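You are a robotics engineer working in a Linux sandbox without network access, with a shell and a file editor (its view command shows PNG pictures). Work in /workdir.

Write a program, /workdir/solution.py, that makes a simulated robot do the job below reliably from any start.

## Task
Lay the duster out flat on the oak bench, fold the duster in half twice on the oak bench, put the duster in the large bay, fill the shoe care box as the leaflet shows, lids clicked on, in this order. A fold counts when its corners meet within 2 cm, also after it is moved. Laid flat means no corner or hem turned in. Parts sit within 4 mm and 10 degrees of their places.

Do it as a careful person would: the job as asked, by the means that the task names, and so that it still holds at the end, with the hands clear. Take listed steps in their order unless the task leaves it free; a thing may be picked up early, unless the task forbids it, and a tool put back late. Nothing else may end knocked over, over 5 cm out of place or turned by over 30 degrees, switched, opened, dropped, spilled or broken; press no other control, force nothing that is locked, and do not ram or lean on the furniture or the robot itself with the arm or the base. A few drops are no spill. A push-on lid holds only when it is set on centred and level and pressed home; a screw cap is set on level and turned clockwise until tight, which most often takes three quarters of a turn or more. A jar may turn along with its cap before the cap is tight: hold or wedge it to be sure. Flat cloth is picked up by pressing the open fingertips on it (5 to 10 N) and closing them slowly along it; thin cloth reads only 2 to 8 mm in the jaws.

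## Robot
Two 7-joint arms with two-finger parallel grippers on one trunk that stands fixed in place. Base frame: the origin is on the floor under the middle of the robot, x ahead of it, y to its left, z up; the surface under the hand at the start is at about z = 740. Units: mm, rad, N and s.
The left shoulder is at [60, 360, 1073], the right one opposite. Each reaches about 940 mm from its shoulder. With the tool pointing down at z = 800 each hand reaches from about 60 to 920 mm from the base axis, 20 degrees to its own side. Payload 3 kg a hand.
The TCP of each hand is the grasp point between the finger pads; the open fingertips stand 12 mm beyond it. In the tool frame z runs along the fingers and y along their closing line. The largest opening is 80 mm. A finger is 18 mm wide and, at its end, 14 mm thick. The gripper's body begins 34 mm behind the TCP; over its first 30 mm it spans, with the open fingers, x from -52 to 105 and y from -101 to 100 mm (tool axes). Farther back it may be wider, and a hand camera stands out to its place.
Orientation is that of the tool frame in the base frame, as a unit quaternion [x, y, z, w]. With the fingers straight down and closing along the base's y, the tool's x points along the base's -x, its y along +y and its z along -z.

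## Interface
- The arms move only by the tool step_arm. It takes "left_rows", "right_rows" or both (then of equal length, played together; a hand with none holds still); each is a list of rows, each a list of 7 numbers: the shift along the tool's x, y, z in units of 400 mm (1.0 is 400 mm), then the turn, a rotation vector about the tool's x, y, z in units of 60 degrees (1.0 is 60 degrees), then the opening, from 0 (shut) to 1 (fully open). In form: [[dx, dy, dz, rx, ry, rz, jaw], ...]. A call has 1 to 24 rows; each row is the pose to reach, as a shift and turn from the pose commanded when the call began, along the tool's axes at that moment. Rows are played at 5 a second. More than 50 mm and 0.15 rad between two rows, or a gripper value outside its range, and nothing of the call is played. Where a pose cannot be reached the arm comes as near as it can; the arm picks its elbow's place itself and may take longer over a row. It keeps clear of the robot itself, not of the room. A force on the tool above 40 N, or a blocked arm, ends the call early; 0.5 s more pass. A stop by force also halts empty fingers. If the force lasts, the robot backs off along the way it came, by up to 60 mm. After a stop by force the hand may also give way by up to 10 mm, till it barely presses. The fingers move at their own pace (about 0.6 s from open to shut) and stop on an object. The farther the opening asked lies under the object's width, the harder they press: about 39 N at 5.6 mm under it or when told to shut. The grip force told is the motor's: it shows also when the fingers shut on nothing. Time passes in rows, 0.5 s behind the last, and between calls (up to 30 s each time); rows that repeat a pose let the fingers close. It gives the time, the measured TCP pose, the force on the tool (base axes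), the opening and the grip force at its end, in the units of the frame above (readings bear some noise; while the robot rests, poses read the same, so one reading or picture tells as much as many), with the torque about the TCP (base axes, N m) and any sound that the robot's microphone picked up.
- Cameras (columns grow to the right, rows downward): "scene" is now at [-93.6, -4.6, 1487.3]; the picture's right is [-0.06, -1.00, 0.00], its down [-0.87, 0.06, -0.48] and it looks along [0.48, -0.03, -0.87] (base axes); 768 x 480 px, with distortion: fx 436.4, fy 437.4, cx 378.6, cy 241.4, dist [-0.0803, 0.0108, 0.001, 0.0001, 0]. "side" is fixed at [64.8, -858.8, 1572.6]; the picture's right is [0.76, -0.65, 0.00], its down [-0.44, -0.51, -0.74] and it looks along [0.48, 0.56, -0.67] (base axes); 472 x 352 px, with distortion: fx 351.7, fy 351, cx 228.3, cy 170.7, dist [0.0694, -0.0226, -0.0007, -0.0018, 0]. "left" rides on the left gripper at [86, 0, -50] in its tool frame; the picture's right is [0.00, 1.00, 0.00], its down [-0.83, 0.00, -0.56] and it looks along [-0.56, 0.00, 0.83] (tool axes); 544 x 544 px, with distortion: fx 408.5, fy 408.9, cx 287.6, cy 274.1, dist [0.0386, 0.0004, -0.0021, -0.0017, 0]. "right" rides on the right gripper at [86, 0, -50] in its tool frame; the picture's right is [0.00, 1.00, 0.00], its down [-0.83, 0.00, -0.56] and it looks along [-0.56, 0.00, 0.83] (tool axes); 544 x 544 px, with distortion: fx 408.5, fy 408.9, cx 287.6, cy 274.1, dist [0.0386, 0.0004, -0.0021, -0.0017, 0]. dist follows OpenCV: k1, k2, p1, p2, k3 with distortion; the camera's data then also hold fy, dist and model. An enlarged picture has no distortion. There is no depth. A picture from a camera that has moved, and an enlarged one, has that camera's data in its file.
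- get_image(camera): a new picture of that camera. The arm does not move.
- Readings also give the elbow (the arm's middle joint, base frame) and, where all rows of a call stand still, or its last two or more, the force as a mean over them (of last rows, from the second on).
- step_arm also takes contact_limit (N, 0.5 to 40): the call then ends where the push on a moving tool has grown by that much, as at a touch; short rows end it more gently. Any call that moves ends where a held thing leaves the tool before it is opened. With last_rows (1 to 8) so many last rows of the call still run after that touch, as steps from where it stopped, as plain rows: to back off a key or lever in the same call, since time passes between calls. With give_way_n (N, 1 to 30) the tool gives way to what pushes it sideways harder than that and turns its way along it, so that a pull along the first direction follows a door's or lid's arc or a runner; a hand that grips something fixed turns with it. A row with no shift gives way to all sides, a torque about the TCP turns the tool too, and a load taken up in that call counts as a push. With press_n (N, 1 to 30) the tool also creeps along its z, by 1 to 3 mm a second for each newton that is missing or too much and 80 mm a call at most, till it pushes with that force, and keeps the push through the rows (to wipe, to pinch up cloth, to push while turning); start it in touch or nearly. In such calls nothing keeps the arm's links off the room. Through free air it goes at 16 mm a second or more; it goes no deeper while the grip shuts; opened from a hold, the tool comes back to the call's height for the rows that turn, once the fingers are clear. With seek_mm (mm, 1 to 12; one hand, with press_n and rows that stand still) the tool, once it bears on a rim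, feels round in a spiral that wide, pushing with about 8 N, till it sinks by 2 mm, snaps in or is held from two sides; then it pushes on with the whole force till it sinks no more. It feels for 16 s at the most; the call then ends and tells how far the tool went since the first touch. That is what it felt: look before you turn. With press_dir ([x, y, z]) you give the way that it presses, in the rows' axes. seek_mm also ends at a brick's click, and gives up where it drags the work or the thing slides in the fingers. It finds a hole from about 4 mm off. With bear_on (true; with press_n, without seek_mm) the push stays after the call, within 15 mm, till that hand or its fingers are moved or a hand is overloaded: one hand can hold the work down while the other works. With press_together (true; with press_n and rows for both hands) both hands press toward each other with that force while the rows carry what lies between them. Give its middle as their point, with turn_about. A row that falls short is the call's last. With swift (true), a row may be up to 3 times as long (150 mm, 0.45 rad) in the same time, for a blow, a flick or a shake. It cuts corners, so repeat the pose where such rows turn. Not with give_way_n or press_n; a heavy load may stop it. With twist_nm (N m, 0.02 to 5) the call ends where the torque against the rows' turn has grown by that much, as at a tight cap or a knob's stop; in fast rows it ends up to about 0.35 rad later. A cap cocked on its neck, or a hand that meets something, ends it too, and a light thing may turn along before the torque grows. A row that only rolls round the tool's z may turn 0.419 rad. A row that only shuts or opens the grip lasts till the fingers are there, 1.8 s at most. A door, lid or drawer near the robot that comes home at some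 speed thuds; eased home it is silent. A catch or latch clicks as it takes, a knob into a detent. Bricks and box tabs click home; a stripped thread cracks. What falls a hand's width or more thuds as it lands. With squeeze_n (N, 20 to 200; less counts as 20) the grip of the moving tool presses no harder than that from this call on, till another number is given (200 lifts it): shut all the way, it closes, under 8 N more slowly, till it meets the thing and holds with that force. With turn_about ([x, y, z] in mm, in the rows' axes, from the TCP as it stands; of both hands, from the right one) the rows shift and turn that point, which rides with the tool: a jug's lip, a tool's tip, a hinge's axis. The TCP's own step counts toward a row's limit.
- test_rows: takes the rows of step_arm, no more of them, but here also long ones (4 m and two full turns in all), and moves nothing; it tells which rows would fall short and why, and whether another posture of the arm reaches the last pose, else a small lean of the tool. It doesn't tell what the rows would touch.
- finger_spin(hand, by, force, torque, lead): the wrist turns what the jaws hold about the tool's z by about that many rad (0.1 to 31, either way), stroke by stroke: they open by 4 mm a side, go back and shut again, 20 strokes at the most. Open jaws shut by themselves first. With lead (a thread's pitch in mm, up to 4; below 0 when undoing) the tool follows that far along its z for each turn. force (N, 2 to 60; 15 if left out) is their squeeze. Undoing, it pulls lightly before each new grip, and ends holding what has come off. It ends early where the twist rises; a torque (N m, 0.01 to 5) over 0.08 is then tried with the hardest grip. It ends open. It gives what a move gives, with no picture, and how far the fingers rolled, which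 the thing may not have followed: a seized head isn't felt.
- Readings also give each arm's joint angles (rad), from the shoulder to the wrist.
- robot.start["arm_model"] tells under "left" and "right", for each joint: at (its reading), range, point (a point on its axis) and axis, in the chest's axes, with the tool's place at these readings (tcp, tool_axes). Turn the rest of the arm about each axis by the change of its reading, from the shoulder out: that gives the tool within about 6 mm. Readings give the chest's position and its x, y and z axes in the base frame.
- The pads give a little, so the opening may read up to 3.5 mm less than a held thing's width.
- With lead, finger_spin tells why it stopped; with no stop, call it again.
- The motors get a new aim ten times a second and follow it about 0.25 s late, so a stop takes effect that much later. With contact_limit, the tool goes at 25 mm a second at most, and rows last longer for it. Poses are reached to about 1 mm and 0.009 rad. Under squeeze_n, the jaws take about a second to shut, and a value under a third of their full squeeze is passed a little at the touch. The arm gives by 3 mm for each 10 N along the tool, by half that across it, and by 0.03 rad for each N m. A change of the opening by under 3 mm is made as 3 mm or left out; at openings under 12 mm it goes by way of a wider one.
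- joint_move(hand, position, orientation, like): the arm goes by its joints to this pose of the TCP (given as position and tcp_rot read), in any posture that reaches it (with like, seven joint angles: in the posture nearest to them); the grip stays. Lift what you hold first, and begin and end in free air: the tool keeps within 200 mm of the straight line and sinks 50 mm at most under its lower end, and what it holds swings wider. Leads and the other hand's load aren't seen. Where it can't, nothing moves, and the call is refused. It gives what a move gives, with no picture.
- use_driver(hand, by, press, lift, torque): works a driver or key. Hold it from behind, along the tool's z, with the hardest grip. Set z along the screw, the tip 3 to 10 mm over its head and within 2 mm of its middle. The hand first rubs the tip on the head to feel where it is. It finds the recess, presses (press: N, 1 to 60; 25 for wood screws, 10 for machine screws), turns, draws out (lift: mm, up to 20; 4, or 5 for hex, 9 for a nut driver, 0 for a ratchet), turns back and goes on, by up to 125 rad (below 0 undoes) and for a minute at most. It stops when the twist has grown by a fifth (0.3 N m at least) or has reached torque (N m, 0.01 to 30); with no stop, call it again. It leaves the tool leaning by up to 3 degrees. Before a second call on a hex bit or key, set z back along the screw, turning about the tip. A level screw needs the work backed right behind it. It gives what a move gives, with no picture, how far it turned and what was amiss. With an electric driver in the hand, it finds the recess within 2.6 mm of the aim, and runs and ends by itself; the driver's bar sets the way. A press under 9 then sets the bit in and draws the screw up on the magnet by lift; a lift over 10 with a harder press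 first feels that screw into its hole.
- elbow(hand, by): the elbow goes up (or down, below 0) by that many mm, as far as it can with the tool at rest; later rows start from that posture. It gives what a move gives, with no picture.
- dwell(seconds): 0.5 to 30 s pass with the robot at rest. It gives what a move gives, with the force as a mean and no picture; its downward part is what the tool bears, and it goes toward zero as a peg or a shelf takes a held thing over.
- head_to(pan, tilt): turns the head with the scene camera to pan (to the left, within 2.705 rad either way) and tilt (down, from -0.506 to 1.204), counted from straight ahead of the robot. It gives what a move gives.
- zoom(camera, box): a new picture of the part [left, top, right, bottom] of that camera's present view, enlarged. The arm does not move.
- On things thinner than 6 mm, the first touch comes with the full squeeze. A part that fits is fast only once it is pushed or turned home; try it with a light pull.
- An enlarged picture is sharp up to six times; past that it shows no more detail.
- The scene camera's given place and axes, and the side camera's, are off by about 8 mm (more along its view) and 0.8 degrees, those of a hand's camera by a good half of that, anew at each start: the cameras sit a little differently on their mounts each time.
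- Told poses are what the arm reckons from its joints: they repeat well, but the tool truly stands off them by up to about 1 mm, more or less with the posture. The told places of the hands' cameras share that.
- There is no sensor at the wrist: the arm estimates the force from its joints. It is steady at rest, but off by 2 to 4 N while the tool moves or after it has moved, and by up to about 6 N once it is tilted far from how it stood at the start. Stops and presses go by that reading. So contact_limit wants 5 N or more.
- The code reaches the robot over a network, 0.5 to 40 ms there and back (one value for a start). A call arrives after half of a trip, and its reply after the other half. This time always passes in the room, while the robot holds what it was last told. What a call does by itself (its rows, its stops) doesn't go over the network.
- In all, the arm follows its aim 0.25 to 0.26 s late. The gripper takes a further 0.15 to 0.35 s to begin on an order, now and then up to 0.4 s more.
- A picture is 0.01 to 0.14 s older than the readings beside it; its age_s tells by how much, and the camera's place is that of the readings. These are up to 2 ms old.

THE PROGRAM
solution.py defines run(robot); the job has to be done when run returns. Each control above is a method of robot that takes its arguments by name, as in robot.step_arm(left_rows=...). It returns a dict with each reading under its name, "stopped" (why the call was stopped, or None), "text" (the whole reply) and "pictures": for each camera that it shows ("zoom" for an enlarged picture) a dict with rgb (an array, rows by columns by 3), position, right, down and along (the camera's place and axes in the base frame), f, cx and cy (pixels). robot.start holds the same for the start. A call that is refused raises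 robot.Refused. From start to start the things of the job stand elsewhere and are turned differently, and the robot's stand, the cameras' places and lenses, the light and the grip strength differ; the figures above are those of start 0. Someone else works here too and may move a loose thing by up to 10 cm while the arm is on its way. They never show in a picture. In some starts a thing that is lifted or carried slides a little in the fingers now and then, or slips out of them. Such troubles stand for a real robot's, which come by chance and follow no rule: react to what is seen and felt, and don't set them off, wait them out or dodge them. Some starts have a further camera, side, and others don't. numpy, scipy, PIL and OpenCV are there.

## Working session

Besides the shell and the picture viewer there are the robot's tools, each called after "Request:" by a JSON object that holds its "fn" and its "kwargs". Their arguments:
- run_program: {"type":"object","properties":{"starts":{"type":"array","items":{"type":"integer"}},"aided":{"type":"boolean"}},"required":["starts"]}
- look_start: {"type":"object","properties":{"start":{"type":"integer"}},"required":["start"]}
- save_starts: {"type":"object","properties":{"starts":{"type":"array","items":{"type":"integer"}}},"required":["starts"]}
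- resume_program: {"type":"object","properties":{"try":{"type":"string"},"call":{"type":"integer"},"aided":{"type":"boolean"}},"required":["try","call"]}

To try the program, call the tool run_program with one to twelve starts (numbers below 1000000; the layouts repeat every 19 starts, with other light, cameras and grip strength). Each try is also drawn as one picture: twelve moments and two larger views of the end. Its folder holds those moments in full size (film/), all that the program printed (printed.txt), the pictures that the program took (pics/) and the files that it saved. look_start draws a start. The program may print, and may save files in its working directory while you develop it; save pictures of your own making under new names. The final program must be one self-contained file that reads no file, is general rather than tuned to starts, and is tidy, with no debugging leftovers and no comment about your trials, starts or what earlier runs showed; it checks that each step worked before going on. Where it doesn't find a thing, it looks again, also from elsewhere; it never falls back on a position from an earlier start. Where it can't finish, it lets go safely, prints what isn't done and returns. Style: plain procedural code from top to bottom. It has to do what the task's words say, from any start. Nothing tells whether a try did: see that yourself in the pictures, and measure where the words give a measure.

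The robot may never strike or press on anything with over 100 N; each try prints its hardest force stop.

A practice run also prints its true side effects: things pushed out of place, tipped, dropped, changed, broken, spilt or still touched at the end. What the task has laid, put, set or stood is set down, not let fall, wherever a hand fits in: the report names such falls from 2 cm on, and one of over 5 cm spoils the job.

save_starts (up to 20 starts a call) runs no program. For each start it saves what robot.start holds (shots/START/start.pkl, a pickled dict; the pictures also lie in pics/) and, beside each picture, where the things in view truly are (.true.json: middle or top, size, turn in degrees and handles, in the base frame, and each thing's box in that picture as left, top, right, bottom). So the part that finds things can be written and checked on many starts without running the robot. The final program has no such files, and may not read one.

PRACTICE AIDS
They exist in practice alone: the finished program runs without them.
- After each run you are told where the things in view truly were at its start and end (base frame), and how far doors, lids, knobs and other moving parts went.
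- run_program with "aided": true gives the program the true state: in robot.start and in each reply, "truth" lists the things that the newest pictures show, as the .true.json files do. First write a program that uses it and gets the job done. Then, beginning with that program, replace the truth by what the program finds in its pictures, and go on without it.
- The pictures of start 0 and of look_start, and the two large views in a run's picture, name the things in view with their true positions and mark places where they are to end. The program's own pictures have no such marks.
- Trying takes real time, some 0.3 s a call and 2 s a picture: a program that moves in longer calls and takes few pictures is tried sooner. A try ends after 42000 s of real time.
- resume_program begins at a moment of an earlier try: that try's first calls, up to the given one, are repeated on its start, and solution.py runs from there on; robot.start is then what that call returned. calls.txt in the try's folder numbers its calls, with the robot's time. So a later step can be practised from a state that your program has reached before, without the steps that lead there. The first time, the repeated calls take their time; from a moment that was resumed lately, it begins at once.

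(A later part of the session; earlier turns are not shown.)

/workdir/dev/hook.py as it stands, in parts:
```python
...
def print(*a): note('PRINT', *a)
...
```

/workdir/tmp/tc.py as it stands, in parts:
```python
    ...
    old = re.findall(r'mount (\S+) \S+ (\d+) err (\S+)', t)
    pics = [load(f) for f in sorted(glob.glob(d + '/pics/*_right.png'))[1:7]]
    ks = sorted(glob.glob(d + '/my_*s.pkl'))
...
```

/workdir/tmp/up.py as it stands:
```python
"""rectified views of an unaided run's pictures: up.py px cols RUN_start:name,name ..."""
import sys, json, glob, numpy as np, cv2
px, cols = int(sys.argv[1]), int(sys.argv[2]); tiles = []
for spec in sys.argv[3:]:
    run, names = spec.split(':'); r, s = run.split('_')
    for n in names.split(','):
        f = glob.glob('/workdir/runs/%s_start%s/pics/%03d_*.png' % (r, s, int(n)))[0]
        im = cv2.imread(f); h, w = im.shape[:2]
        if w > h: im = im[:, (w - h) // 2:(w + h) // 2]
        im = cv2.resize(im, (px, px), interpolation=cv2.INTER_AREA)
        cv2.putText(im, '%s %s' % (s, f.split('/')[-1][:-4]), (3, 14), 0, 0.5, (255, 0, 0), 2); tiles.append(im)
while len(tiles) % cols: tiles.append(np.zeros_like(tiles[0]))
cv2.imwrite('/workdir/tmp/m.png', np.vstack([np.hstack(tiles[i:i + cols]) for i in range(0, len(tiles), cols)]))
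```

View /workdir/tmp/m.png

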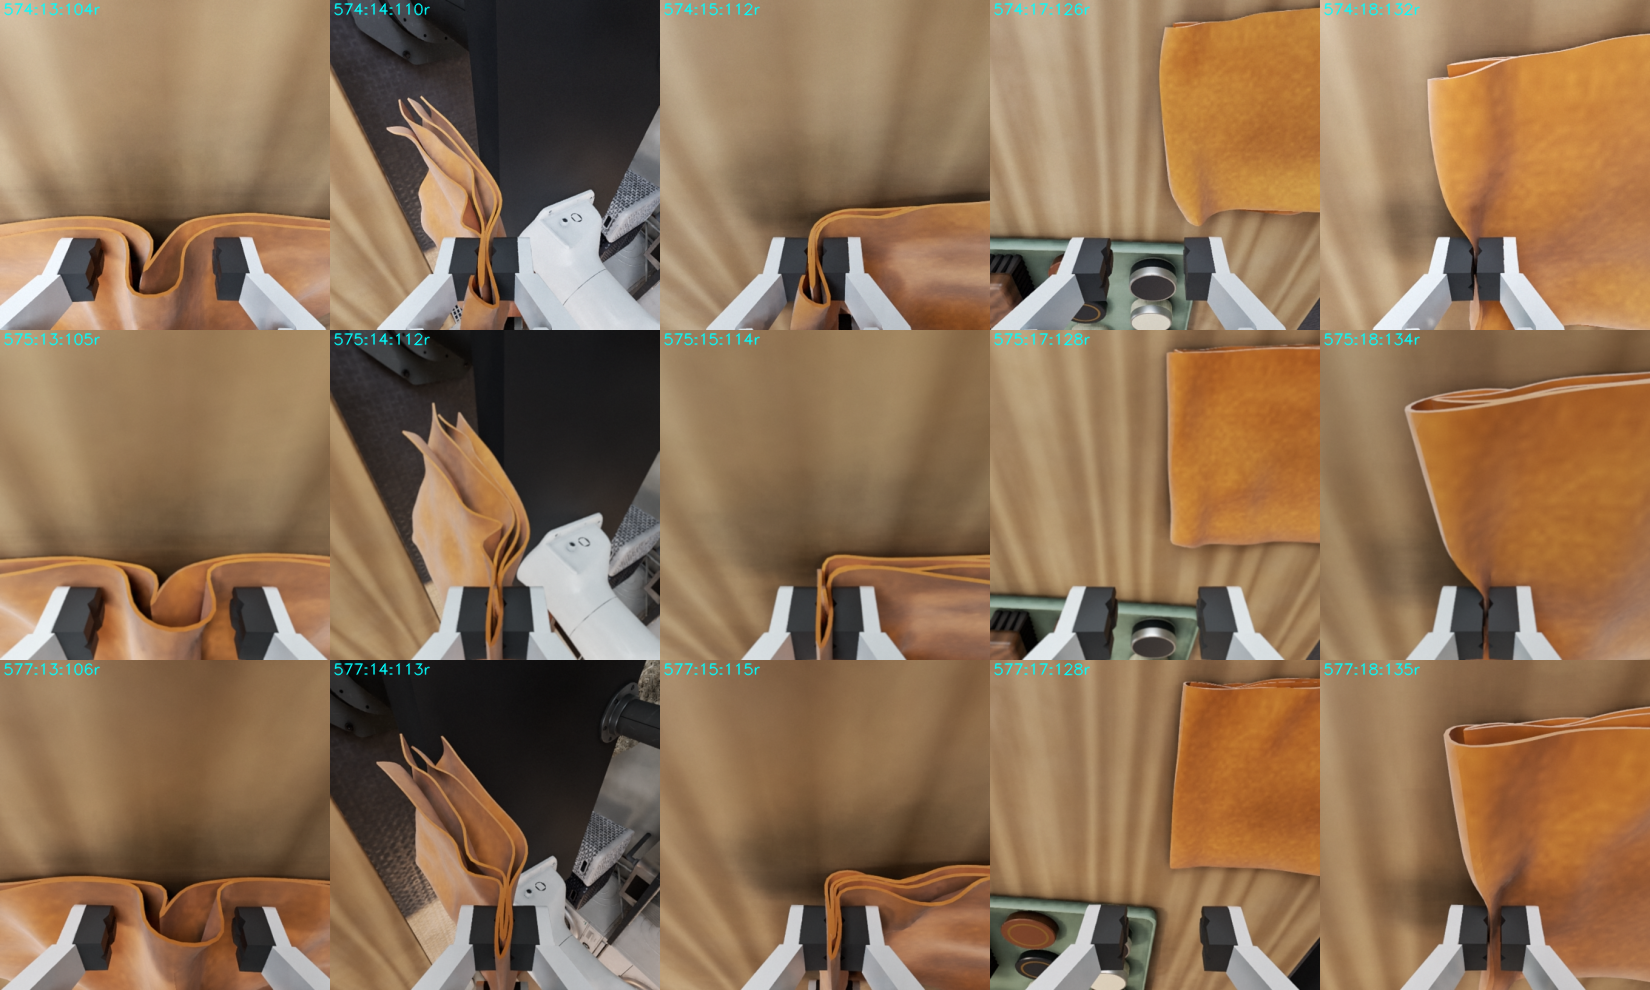

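```bash
cd /workdir && python3 - <<'E'
import re,glob
for run in ('069','070','071','083','084'):
  for f in sorted(glob.glob('runs/%s_start*/log.txt'%run)):
    t=open(f).read(); i=t.find(' M true-est')
    if i<0: continue
    t2=t[i:]; M=re.search(r'M true-est (\S+)',t2).group(1)
    m=re.search(r'pinched \[\[left,\[.*?\],([\d.]+)\],\[right,\[.*?\],([\d.]+)\]',t2)
    pr=re.search(r'pressing (.*)',t2).group(1)
    f1=re.findall(r'FOLD1 (L\S+ R\S+)',t[:i])[-1]
    lan=re.search(r'@landed SPREAD (\S+)',t2)
    ps=re.findall(r'pinched \[\[right,\[.*?\],([\d.]+)\]',t2)
    print(f[5:17],'M',M,f1,'open',m and m.groups(),lan and lan.group(1),ps)
E
```

```text
069_start494 M 7.8 L[4,9,13] R[0,-2,1][741,741] open ('3.3', '4.8') None ['3.3']
069_start495 M 0.55 L[4,11,13] R[0,2,2][741,741] open ('3.0', '5.3') None ['2.3']
069_start496 M 1.9 L[5,13,13] R[1,3,4][742,741] open ('3.8', '4.1') None ['2.9']
069_start497 M 1.4 L[0,9,12] R[-4,-2,1][741,741] open ('4.2', '3.6') None ['3.6']
069_start498 M 0.09 L[0,9,12] R[-2,1,1][741,741] open ('3.7', '4.6') None ['3.5']
069_start499 M 1.9 L[4,10,12] R[-2,-1,1][741,741] open ('4.3', '5.0') None ['4.0']
069_start500 M 0.32 L[0,7,12] R[1,-3,0][741,741] open ('3.8', '4.3') None ['1.4', '0.00', '0.00', '2.7']Traceback (most recent call last):
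  File "<stdin>", line 8, in <module>
AttributeError: 'NoneType' object has no attribute 'group'
```

```bash
cd /workdir && python3 - <<'E'
import re,glob
for run in ('070','071','083','084'):
  for f in sorted(glob.glob('runs/%s_start*/log.txt'%run)):
    t=open(f).read(); i=t.find(' M true-est')
    if i<0: continue
    t2=t[i:]; M=re.search(r'M true-est (\S+)',t2).group(1)
    m=re.search(r'pinched \[\[left,\[.*?\],([\d.]+)\],\[right,\[.*?\],([\d.]+)\]',t2)
    f1=re.findall(r'FOLD1 (L\S+ R\S+?\])',t[:i])[-1]
    lan=re.search(r'@landed SPREAD \S+?(\[.*\])',t2)
    ps=re.findall(r'pinched \[\[right,\[.*?\],([\d.]+)\]',t2)
    if run>'080' or m and float(m.group(1))>6: print(f[5:17],'M',M,f1,'open',m and m.groups(),lan and lan.group(1),ps)
E
```

```text
083_start551 M 2.4 L[1,6,13] R[-1,-1,2] open ('4.2', '5.3') [[-8,1,-2],[1,0,1],[2,2,1]] ['3.4']
083_start552 M 1.2 L[3,7,13] R[11,-5,0] open ('5.0', '5.1') [[-8,3,-2],[-12,-5,-2],[2,4,2]] ['0.00', '0.00', '0.00', '2.0']
083_start553 M 1.8 L[0,13,13] R[-4,8,5] open ('3.8', '6.1') [[-12,3,-1],[0,-1,3],[0,-1,1]] ['3.4']
083_start554 M 1.5 L[3,7,13] R[-1,-1,1] open ('4.2', '4.6') [[-15,3,0],[-1,-2,3],[-4,-3,0]] ['5.0']
083_start555 M -1.5 L[6,7,12] R[8,-10,0] open ('4.0', '4.3') [[-3,1,-1],[-3,-10,-1],[9,3,3]] ['3.1']
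083_start556 M 1.6 L[5,8,13] R[1,0,2] open ('4.2', '4.8') [[-35,34,0],[5,2,2],[3,3,1]] ['3.7']
083_start557 M 1.2 L[-1,5,12] R[-3,5,4] open ('3.7', '4.8') [[-18,-7,0],[-8,-4,2],[1,3,2]] ['3.4']
083_start558 M 1.1 L[0,6,16] R[-2,-1,1] open ('5.0', '4.7') [[-14,-1,-4],[2,5,2],[2,8,0]] ['5.0']
083_start560 M 2.8 L[4,8,13] R[-5,-1,1] open ('4.8', '6.2') [[-8,-2,-1],[1,0,2],[3,4,1]] ['4.6']
083_start562 M 0.22 L[5,9,13] R[0,-2,1] open ('3.9', '5.1') [[-16,3,0],[1,0,3],[0,2,2]] ['5.1']
083_start563 M 0.93 L[4,15,13] R[4,-2,1] open ('4.3', '6.5') [[-13,13,0],[-17,-9,0],[-2,3,2]] ['1.9']
083_start566 M 0.19 L[5,8,13] R[1,-4,0] open ('3.8', '4.5') [[-17,0,-1],[-4,-4,2],[-5,-3,0]] ['5.4']
084_start570 M 1.8 L[-5,0,13] R[-5,-1,1] open ('3.9', '4.1') [[-20,-4,0],[2,0,2],[2,4,2]] ['3.5', '3.5']
084_start571 M 1.0 L[4,9,7] R[-3,6,4] open ('3.3', '4.6') [[-8,2,0],[8,0,4],[6,2,0]] ['5.3', '5.6']
084_start572 M 3.6 L[1,6,13] R[-3,4,1] open ('5.1', '4.6') [[-12,-1,0],[5,4,3],[5,4,1]] ['4.1', '5.4']
084_start573 M 3.8 L[-1,5,13] R[-5,0,1] open ('4.3', '4.7') [[-10,0,-1],[-2,1,3],[-2,3,2]] ['4.0', '5.6']
084_start574 M -1.1 L[-1,7,15] R[2,-1,1] open ('10.6', '5.8') [[-6,4,-2],[-13,-14,-2],[-5,-10,-2]] ['2.0', '2.0']
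084_start575 M 2.0 L[0,7,12] R[-1,2,6] open ('4.3', '4.3') [[-15,-4,0],[0,-1,3],[-1,1,2]] ['2.0', '2.3']
084_start576 M 0.82 L[0,6,12] R[-3,3,2] open ('3.8', '5.1') [[-7,2,-1],[3,1,1],[5,4,1]] ['3.8', '2.7']
084_start577 M 0.65 L[2,7,13] R[-4,-1,1] open ('5.5', '4.8') [[-10,2,-1],[-1,3,2],[3,6,1]] ['5.2', '3.6']
084_start579 M 3.5 L[0,6,13] R[-6,2,1] open ('5.0', '4.2') [[-21,0,0],[2,1,3],[-1,3,2]] ['5.5', '3.5']
084_start581 M 0.82 L[4,6,13] R[-2,-5,0] open ('5.8', '3.6') [[-7,-1,-1],[-1,-3,0],[5,8,2]] ['5.0', '5.3']
084_start582 M 3.9 L[3,10,13] R[-3,5,3] open ('3.7', '4.8') [[-9,3,-1],[2,0,3],[3,2,2]] ['5.3', '3.3']
084_start585 M 3.0 L[1,6,13] R[-4,0,1] open ('4.0', '5.0') [[-11,-2,-2],[0,-2,0],[2,2,1]] ['4.0', '5.2']
```

```bash
cd /workdir && python3 - <<'E'
import re,glob
for run in ('056','058','059','063','064','065','066','067','068','069','070','071'):
  o=[]
  for f in sorted(glob.glob('runs/%s_start*/log.txt'%run)):
    t=open(f).read(); i=t.find(' M true-est')
    if i<0: continue
    m=re.search(r'pinched \[\[left,\[.*?\],([\d.]+)\],\[right,\[.*?\],([\d.]+)\]',t[i:])
    if m: o.append('%s/%s'%m.groups())
  print(run,' '.join(o))
import os,subprocess
a=[]
for d in sorted(glob.glob('runs/085_start*')):
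    fs=sorted(os.path.basename(f) for f in glob.glob(d+'/pics/*_right.png'))
    n=[int(f[:3]) for f in fs if int(f[:3])>120][0]
    a.append('085_%s:%d,%d'%(d[-4:],n-2,n))
subprocess.run(['python3','tmp/up.py','260','6']+a)
E
```

```text
056 
058 
059 
063 
064 
065 4.0/4.0 4.8/4.8 3.8/3.8 4.5/4.8 5.0/5.0 4.0/5.0 3.6/5.0 4.3/4.4 4.3/5.8 3.9/4.8
066 3.4/3.4 3.4/3.6 3.6/4.8 4.2/4.6 4.0/4.0 4.1/4.8 3.8/5.2 4.3/4.9 3.7/4.1 4.2/4.9
067 3.9/4.7 4.0/3.8 4.4/4.6 4.4/4.6 3.8/4.8 4.3/4.2 4.9/4.6 4.0/4.0 4.0/4.8 4.1/4.8 4.2/4.4
068 3.7/4.1 4.6/4.6 3.8/4.9 4.6/4.5 3.7/4.4 3.9/4.8 4.2/4.6 4.3/4.1 4.2/4.1 4.1/5.1 3.9/4.1
069 3.3/4.8 3.0/5.3 3.8/4.1 4.2/3.6 3.7/4.6 4.3/5.0 3.8/4.3 4.0/5.0 4.2/4.6 3.2/5.8 4.0/5.0
070 4.2/4.8 4.8/4.4 4.0/4.9 3.8/3.5 3.7/4.8 4.0/4.6 4.2/3.9 3.3/4.1 4.2/4.6 3.9/3.9 4.1/3.7
071 4.0/5.3 4.4/5.1 4.0/4.8 3.7/4.7 4.1/4.3 3.8/3.6 4.8/4.1 4.0/6.4 3.6/3.8 4.0/3.2 3.9/5.9 4.4/5.4
```

View /workdir/tmp/m.png

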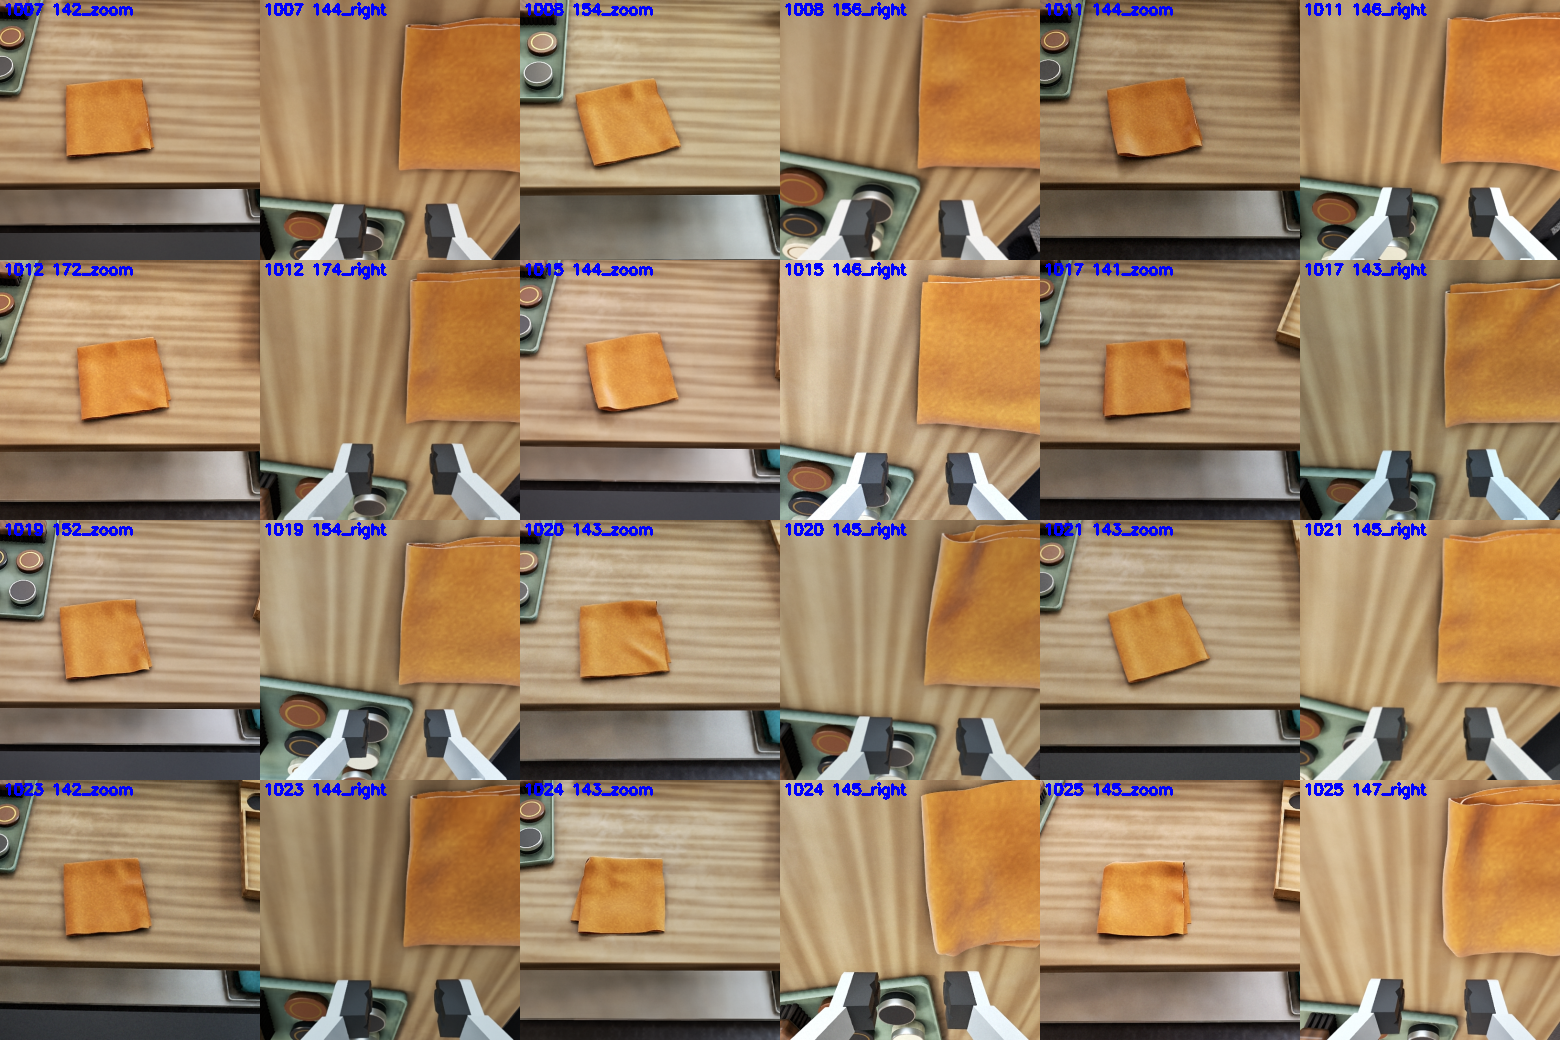

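```bash
cd /workdir && python3 tmp/up.py 320 5 085_1012:100,111,121,131,201 085_1015:102,114,162,175,191 085_1017:237,239,248,251,253
```

```text
(no output)
```

View /workdir/tmp/m.png

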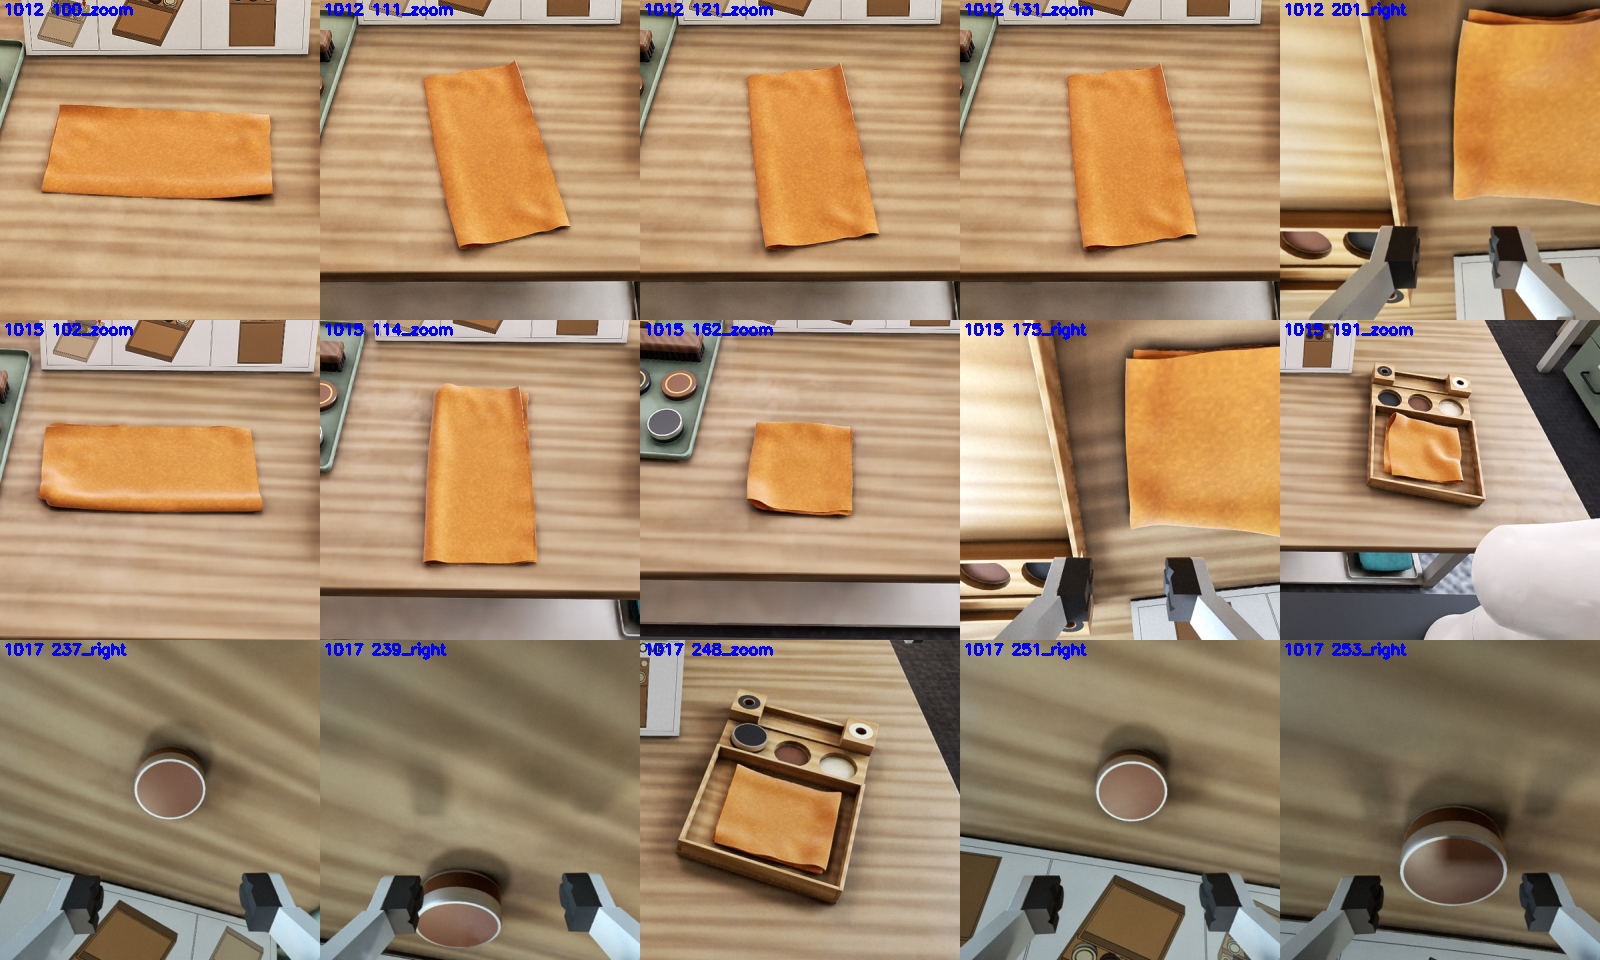

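```bash
cd /workdir && python3 tmp/up.py 330 5 085_1017:284,286,296,297,300,302,310,311,314,316; sed -n 280,312p runs/085_start1017/calls.txt | awk '{printf "%s:%s:%s ", $1,$2,$4}'; grep -h "LOST" runs/0[5-8]*/log.txt | wc -l; grep -c "LOST" runs/{052,068,071,083}*/log.txt | grep -v ":0" | tr '\n' ' '; grep -h "LOST" runs/{052,068,071,083}*/log.txt | cut -c1-90
```

```text
280:435.5:get_image 281:437.2:step_arm 282:437.3:get_image 283:438.5:step_arm 284:439.6:step_arm 285:440.9:step_arm 286:443.5:step_arm 287:443.5:get_image 288:443.8:zoom 289:444.0:zoom 290:444.1:zoom 291:445.6:step_arm 292:445.7:zoom 293:446.2:zoom 294:448.3:step_arm 295:449.2:step_arm 296:449.3:get_image 297:451.1:step_arm 298:451.2:get_image 299:452.3:step_arm 300:453.5:step_arm 301:454.8:step_arm 302:456.8:step_arm 303:456.8:get_image 304:457.0:zoom 305:457.2:zoom 306:457.4:zoom 307:458.6:step_arm 308:458.7:zoom 309:459.2:zoom 310:461.4:step_arm 311:462.3:step_arm 312:462.3:get_image 41
runs/052_start191/log.txt:1 runs/052_start195/log.txt:4 runs/052_start196/log.txt:1 runs/052_start201/log.txt:1 runs/068_start479/log.txt:2 runs/068_start480/log.txt:1 runs/068_start482/log.txt:2 runs/071_start532/log.txt:1 runs/071_start533/log.txt:1 runs/071_start535/log.txt:1 runs/071_start536/log.txt:1 runs/071_start537/log.txt:3 runs/071_start538/log.txt:2 runs/071_start539/log.txt:1 runs/083_start551/log.txt:2 runs/083_start552/log.txt:1 runs/083_start558/log.txt:3 303|416 LOST [lid,brown] [593.2,-326.3,803.1] 0.00
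168|227 LOST [tin,black] [502.6,40.1,805.9] 34.7
215|285 LOST [tin,brown] [575.6,-195.6,807.1] 0.00
231|301 LOST [tin,brown] [582.6,-216.8,807.6] 15.5
278|357 LOST [tin,cream] [514.8,-18.9,807.2] 13.0
269|367 LOST [lid,black] [526.2,-153.5,803.3] 26.2
353|484 LOST [lid,cream] [452.7,-55.5,801.8] 0.00
214|304 LOST [tin,cream] [552.9,161.5,807.7] 19.8
391|544 LOST [brush,brown] [619.1,-109.1,823.1] 26.2
285|417 LOST [lid,brown] [586.9,39.5,804.0] 9.0
168|246 LOST [tin,black] [556.3,-149.3,807.2] 0.00
324|453 LOST [lid,brown] [537.8,-220.0,804.0] 37.4
377|558 LOST [brush,brown] [556.9,-60.6,823.5] 13.2
180|269 LOST [tin,black] [602.0,-149.6,807.2] 13.3
239|352 LOST [tin,cream] [608.3,-171.0,807.3] 0.00
194|288 LOST [tin,brown] [556.9,181.9,807.4] 0.50
168|260 LOST [tin,black] [600.7,-59.5,807.1] 40.3
200|297 LOST [tin,brown] [555.4,248.9,806.3] 0.00
229|330 LOST [tin,brown] [595.8,-74.0,808.0] 4.1
248|363 LOST [tin,cream] [502.0,-93.9,807.3] 12.9
273|399 LOST [tin,cream] [538.9,40.4,805.7] 40.3
355|528 LOST [brush,brown] [632.5,222.6,823.5] 10.8
443|637 LOST [brush,brown] [550.1,-26.8,823.3] 0.00
490|703 LOST [dauber,cream] [590.1,-346.4,876.0] 0.00
249|370 LOST [tin,cream] [576.2,93.1,806.7] 0.00
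212|325 LOST [tin,brown] [541.3,-159.8,805.9] 13.0
227|341 LOST [tin,brown] [542.2,-159.4,806.9] 12.7
338|487 LOST [lid,brown] [543.9,-93.3,804.2] 0.60
```

View /workdir/tmp/m.png

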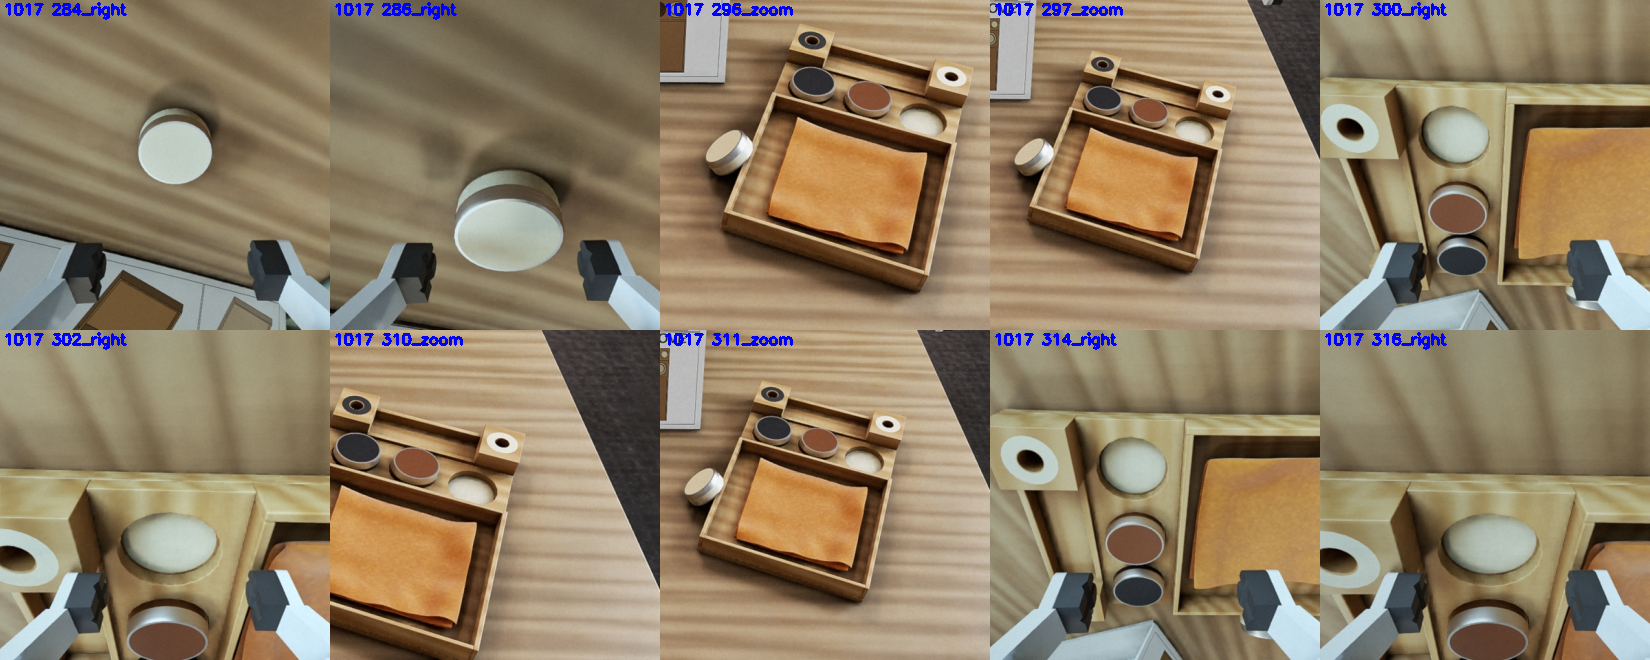

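```bash
cd /workdir && python3 - <<'E'
import os,subprocess,glob
a=[]
for d in sorted(glob.glob('runs/085_start*')):
    fs=sorted(os.path.basename(f) for f in glob.glob(d+'/pics/*_scene.png'))
    ns=[int(f[:3]) for f in fs]; n=[x for x in ns if x>88][0]; m=[x for x in ns if x<=88][-1]
    a.append('085_%s:%d,%d'%(d[-4:],m+2,n+2))
subprocess.run(['python3','tmp/up.py','270','6']+a)
E
```

```text
(no output)
```

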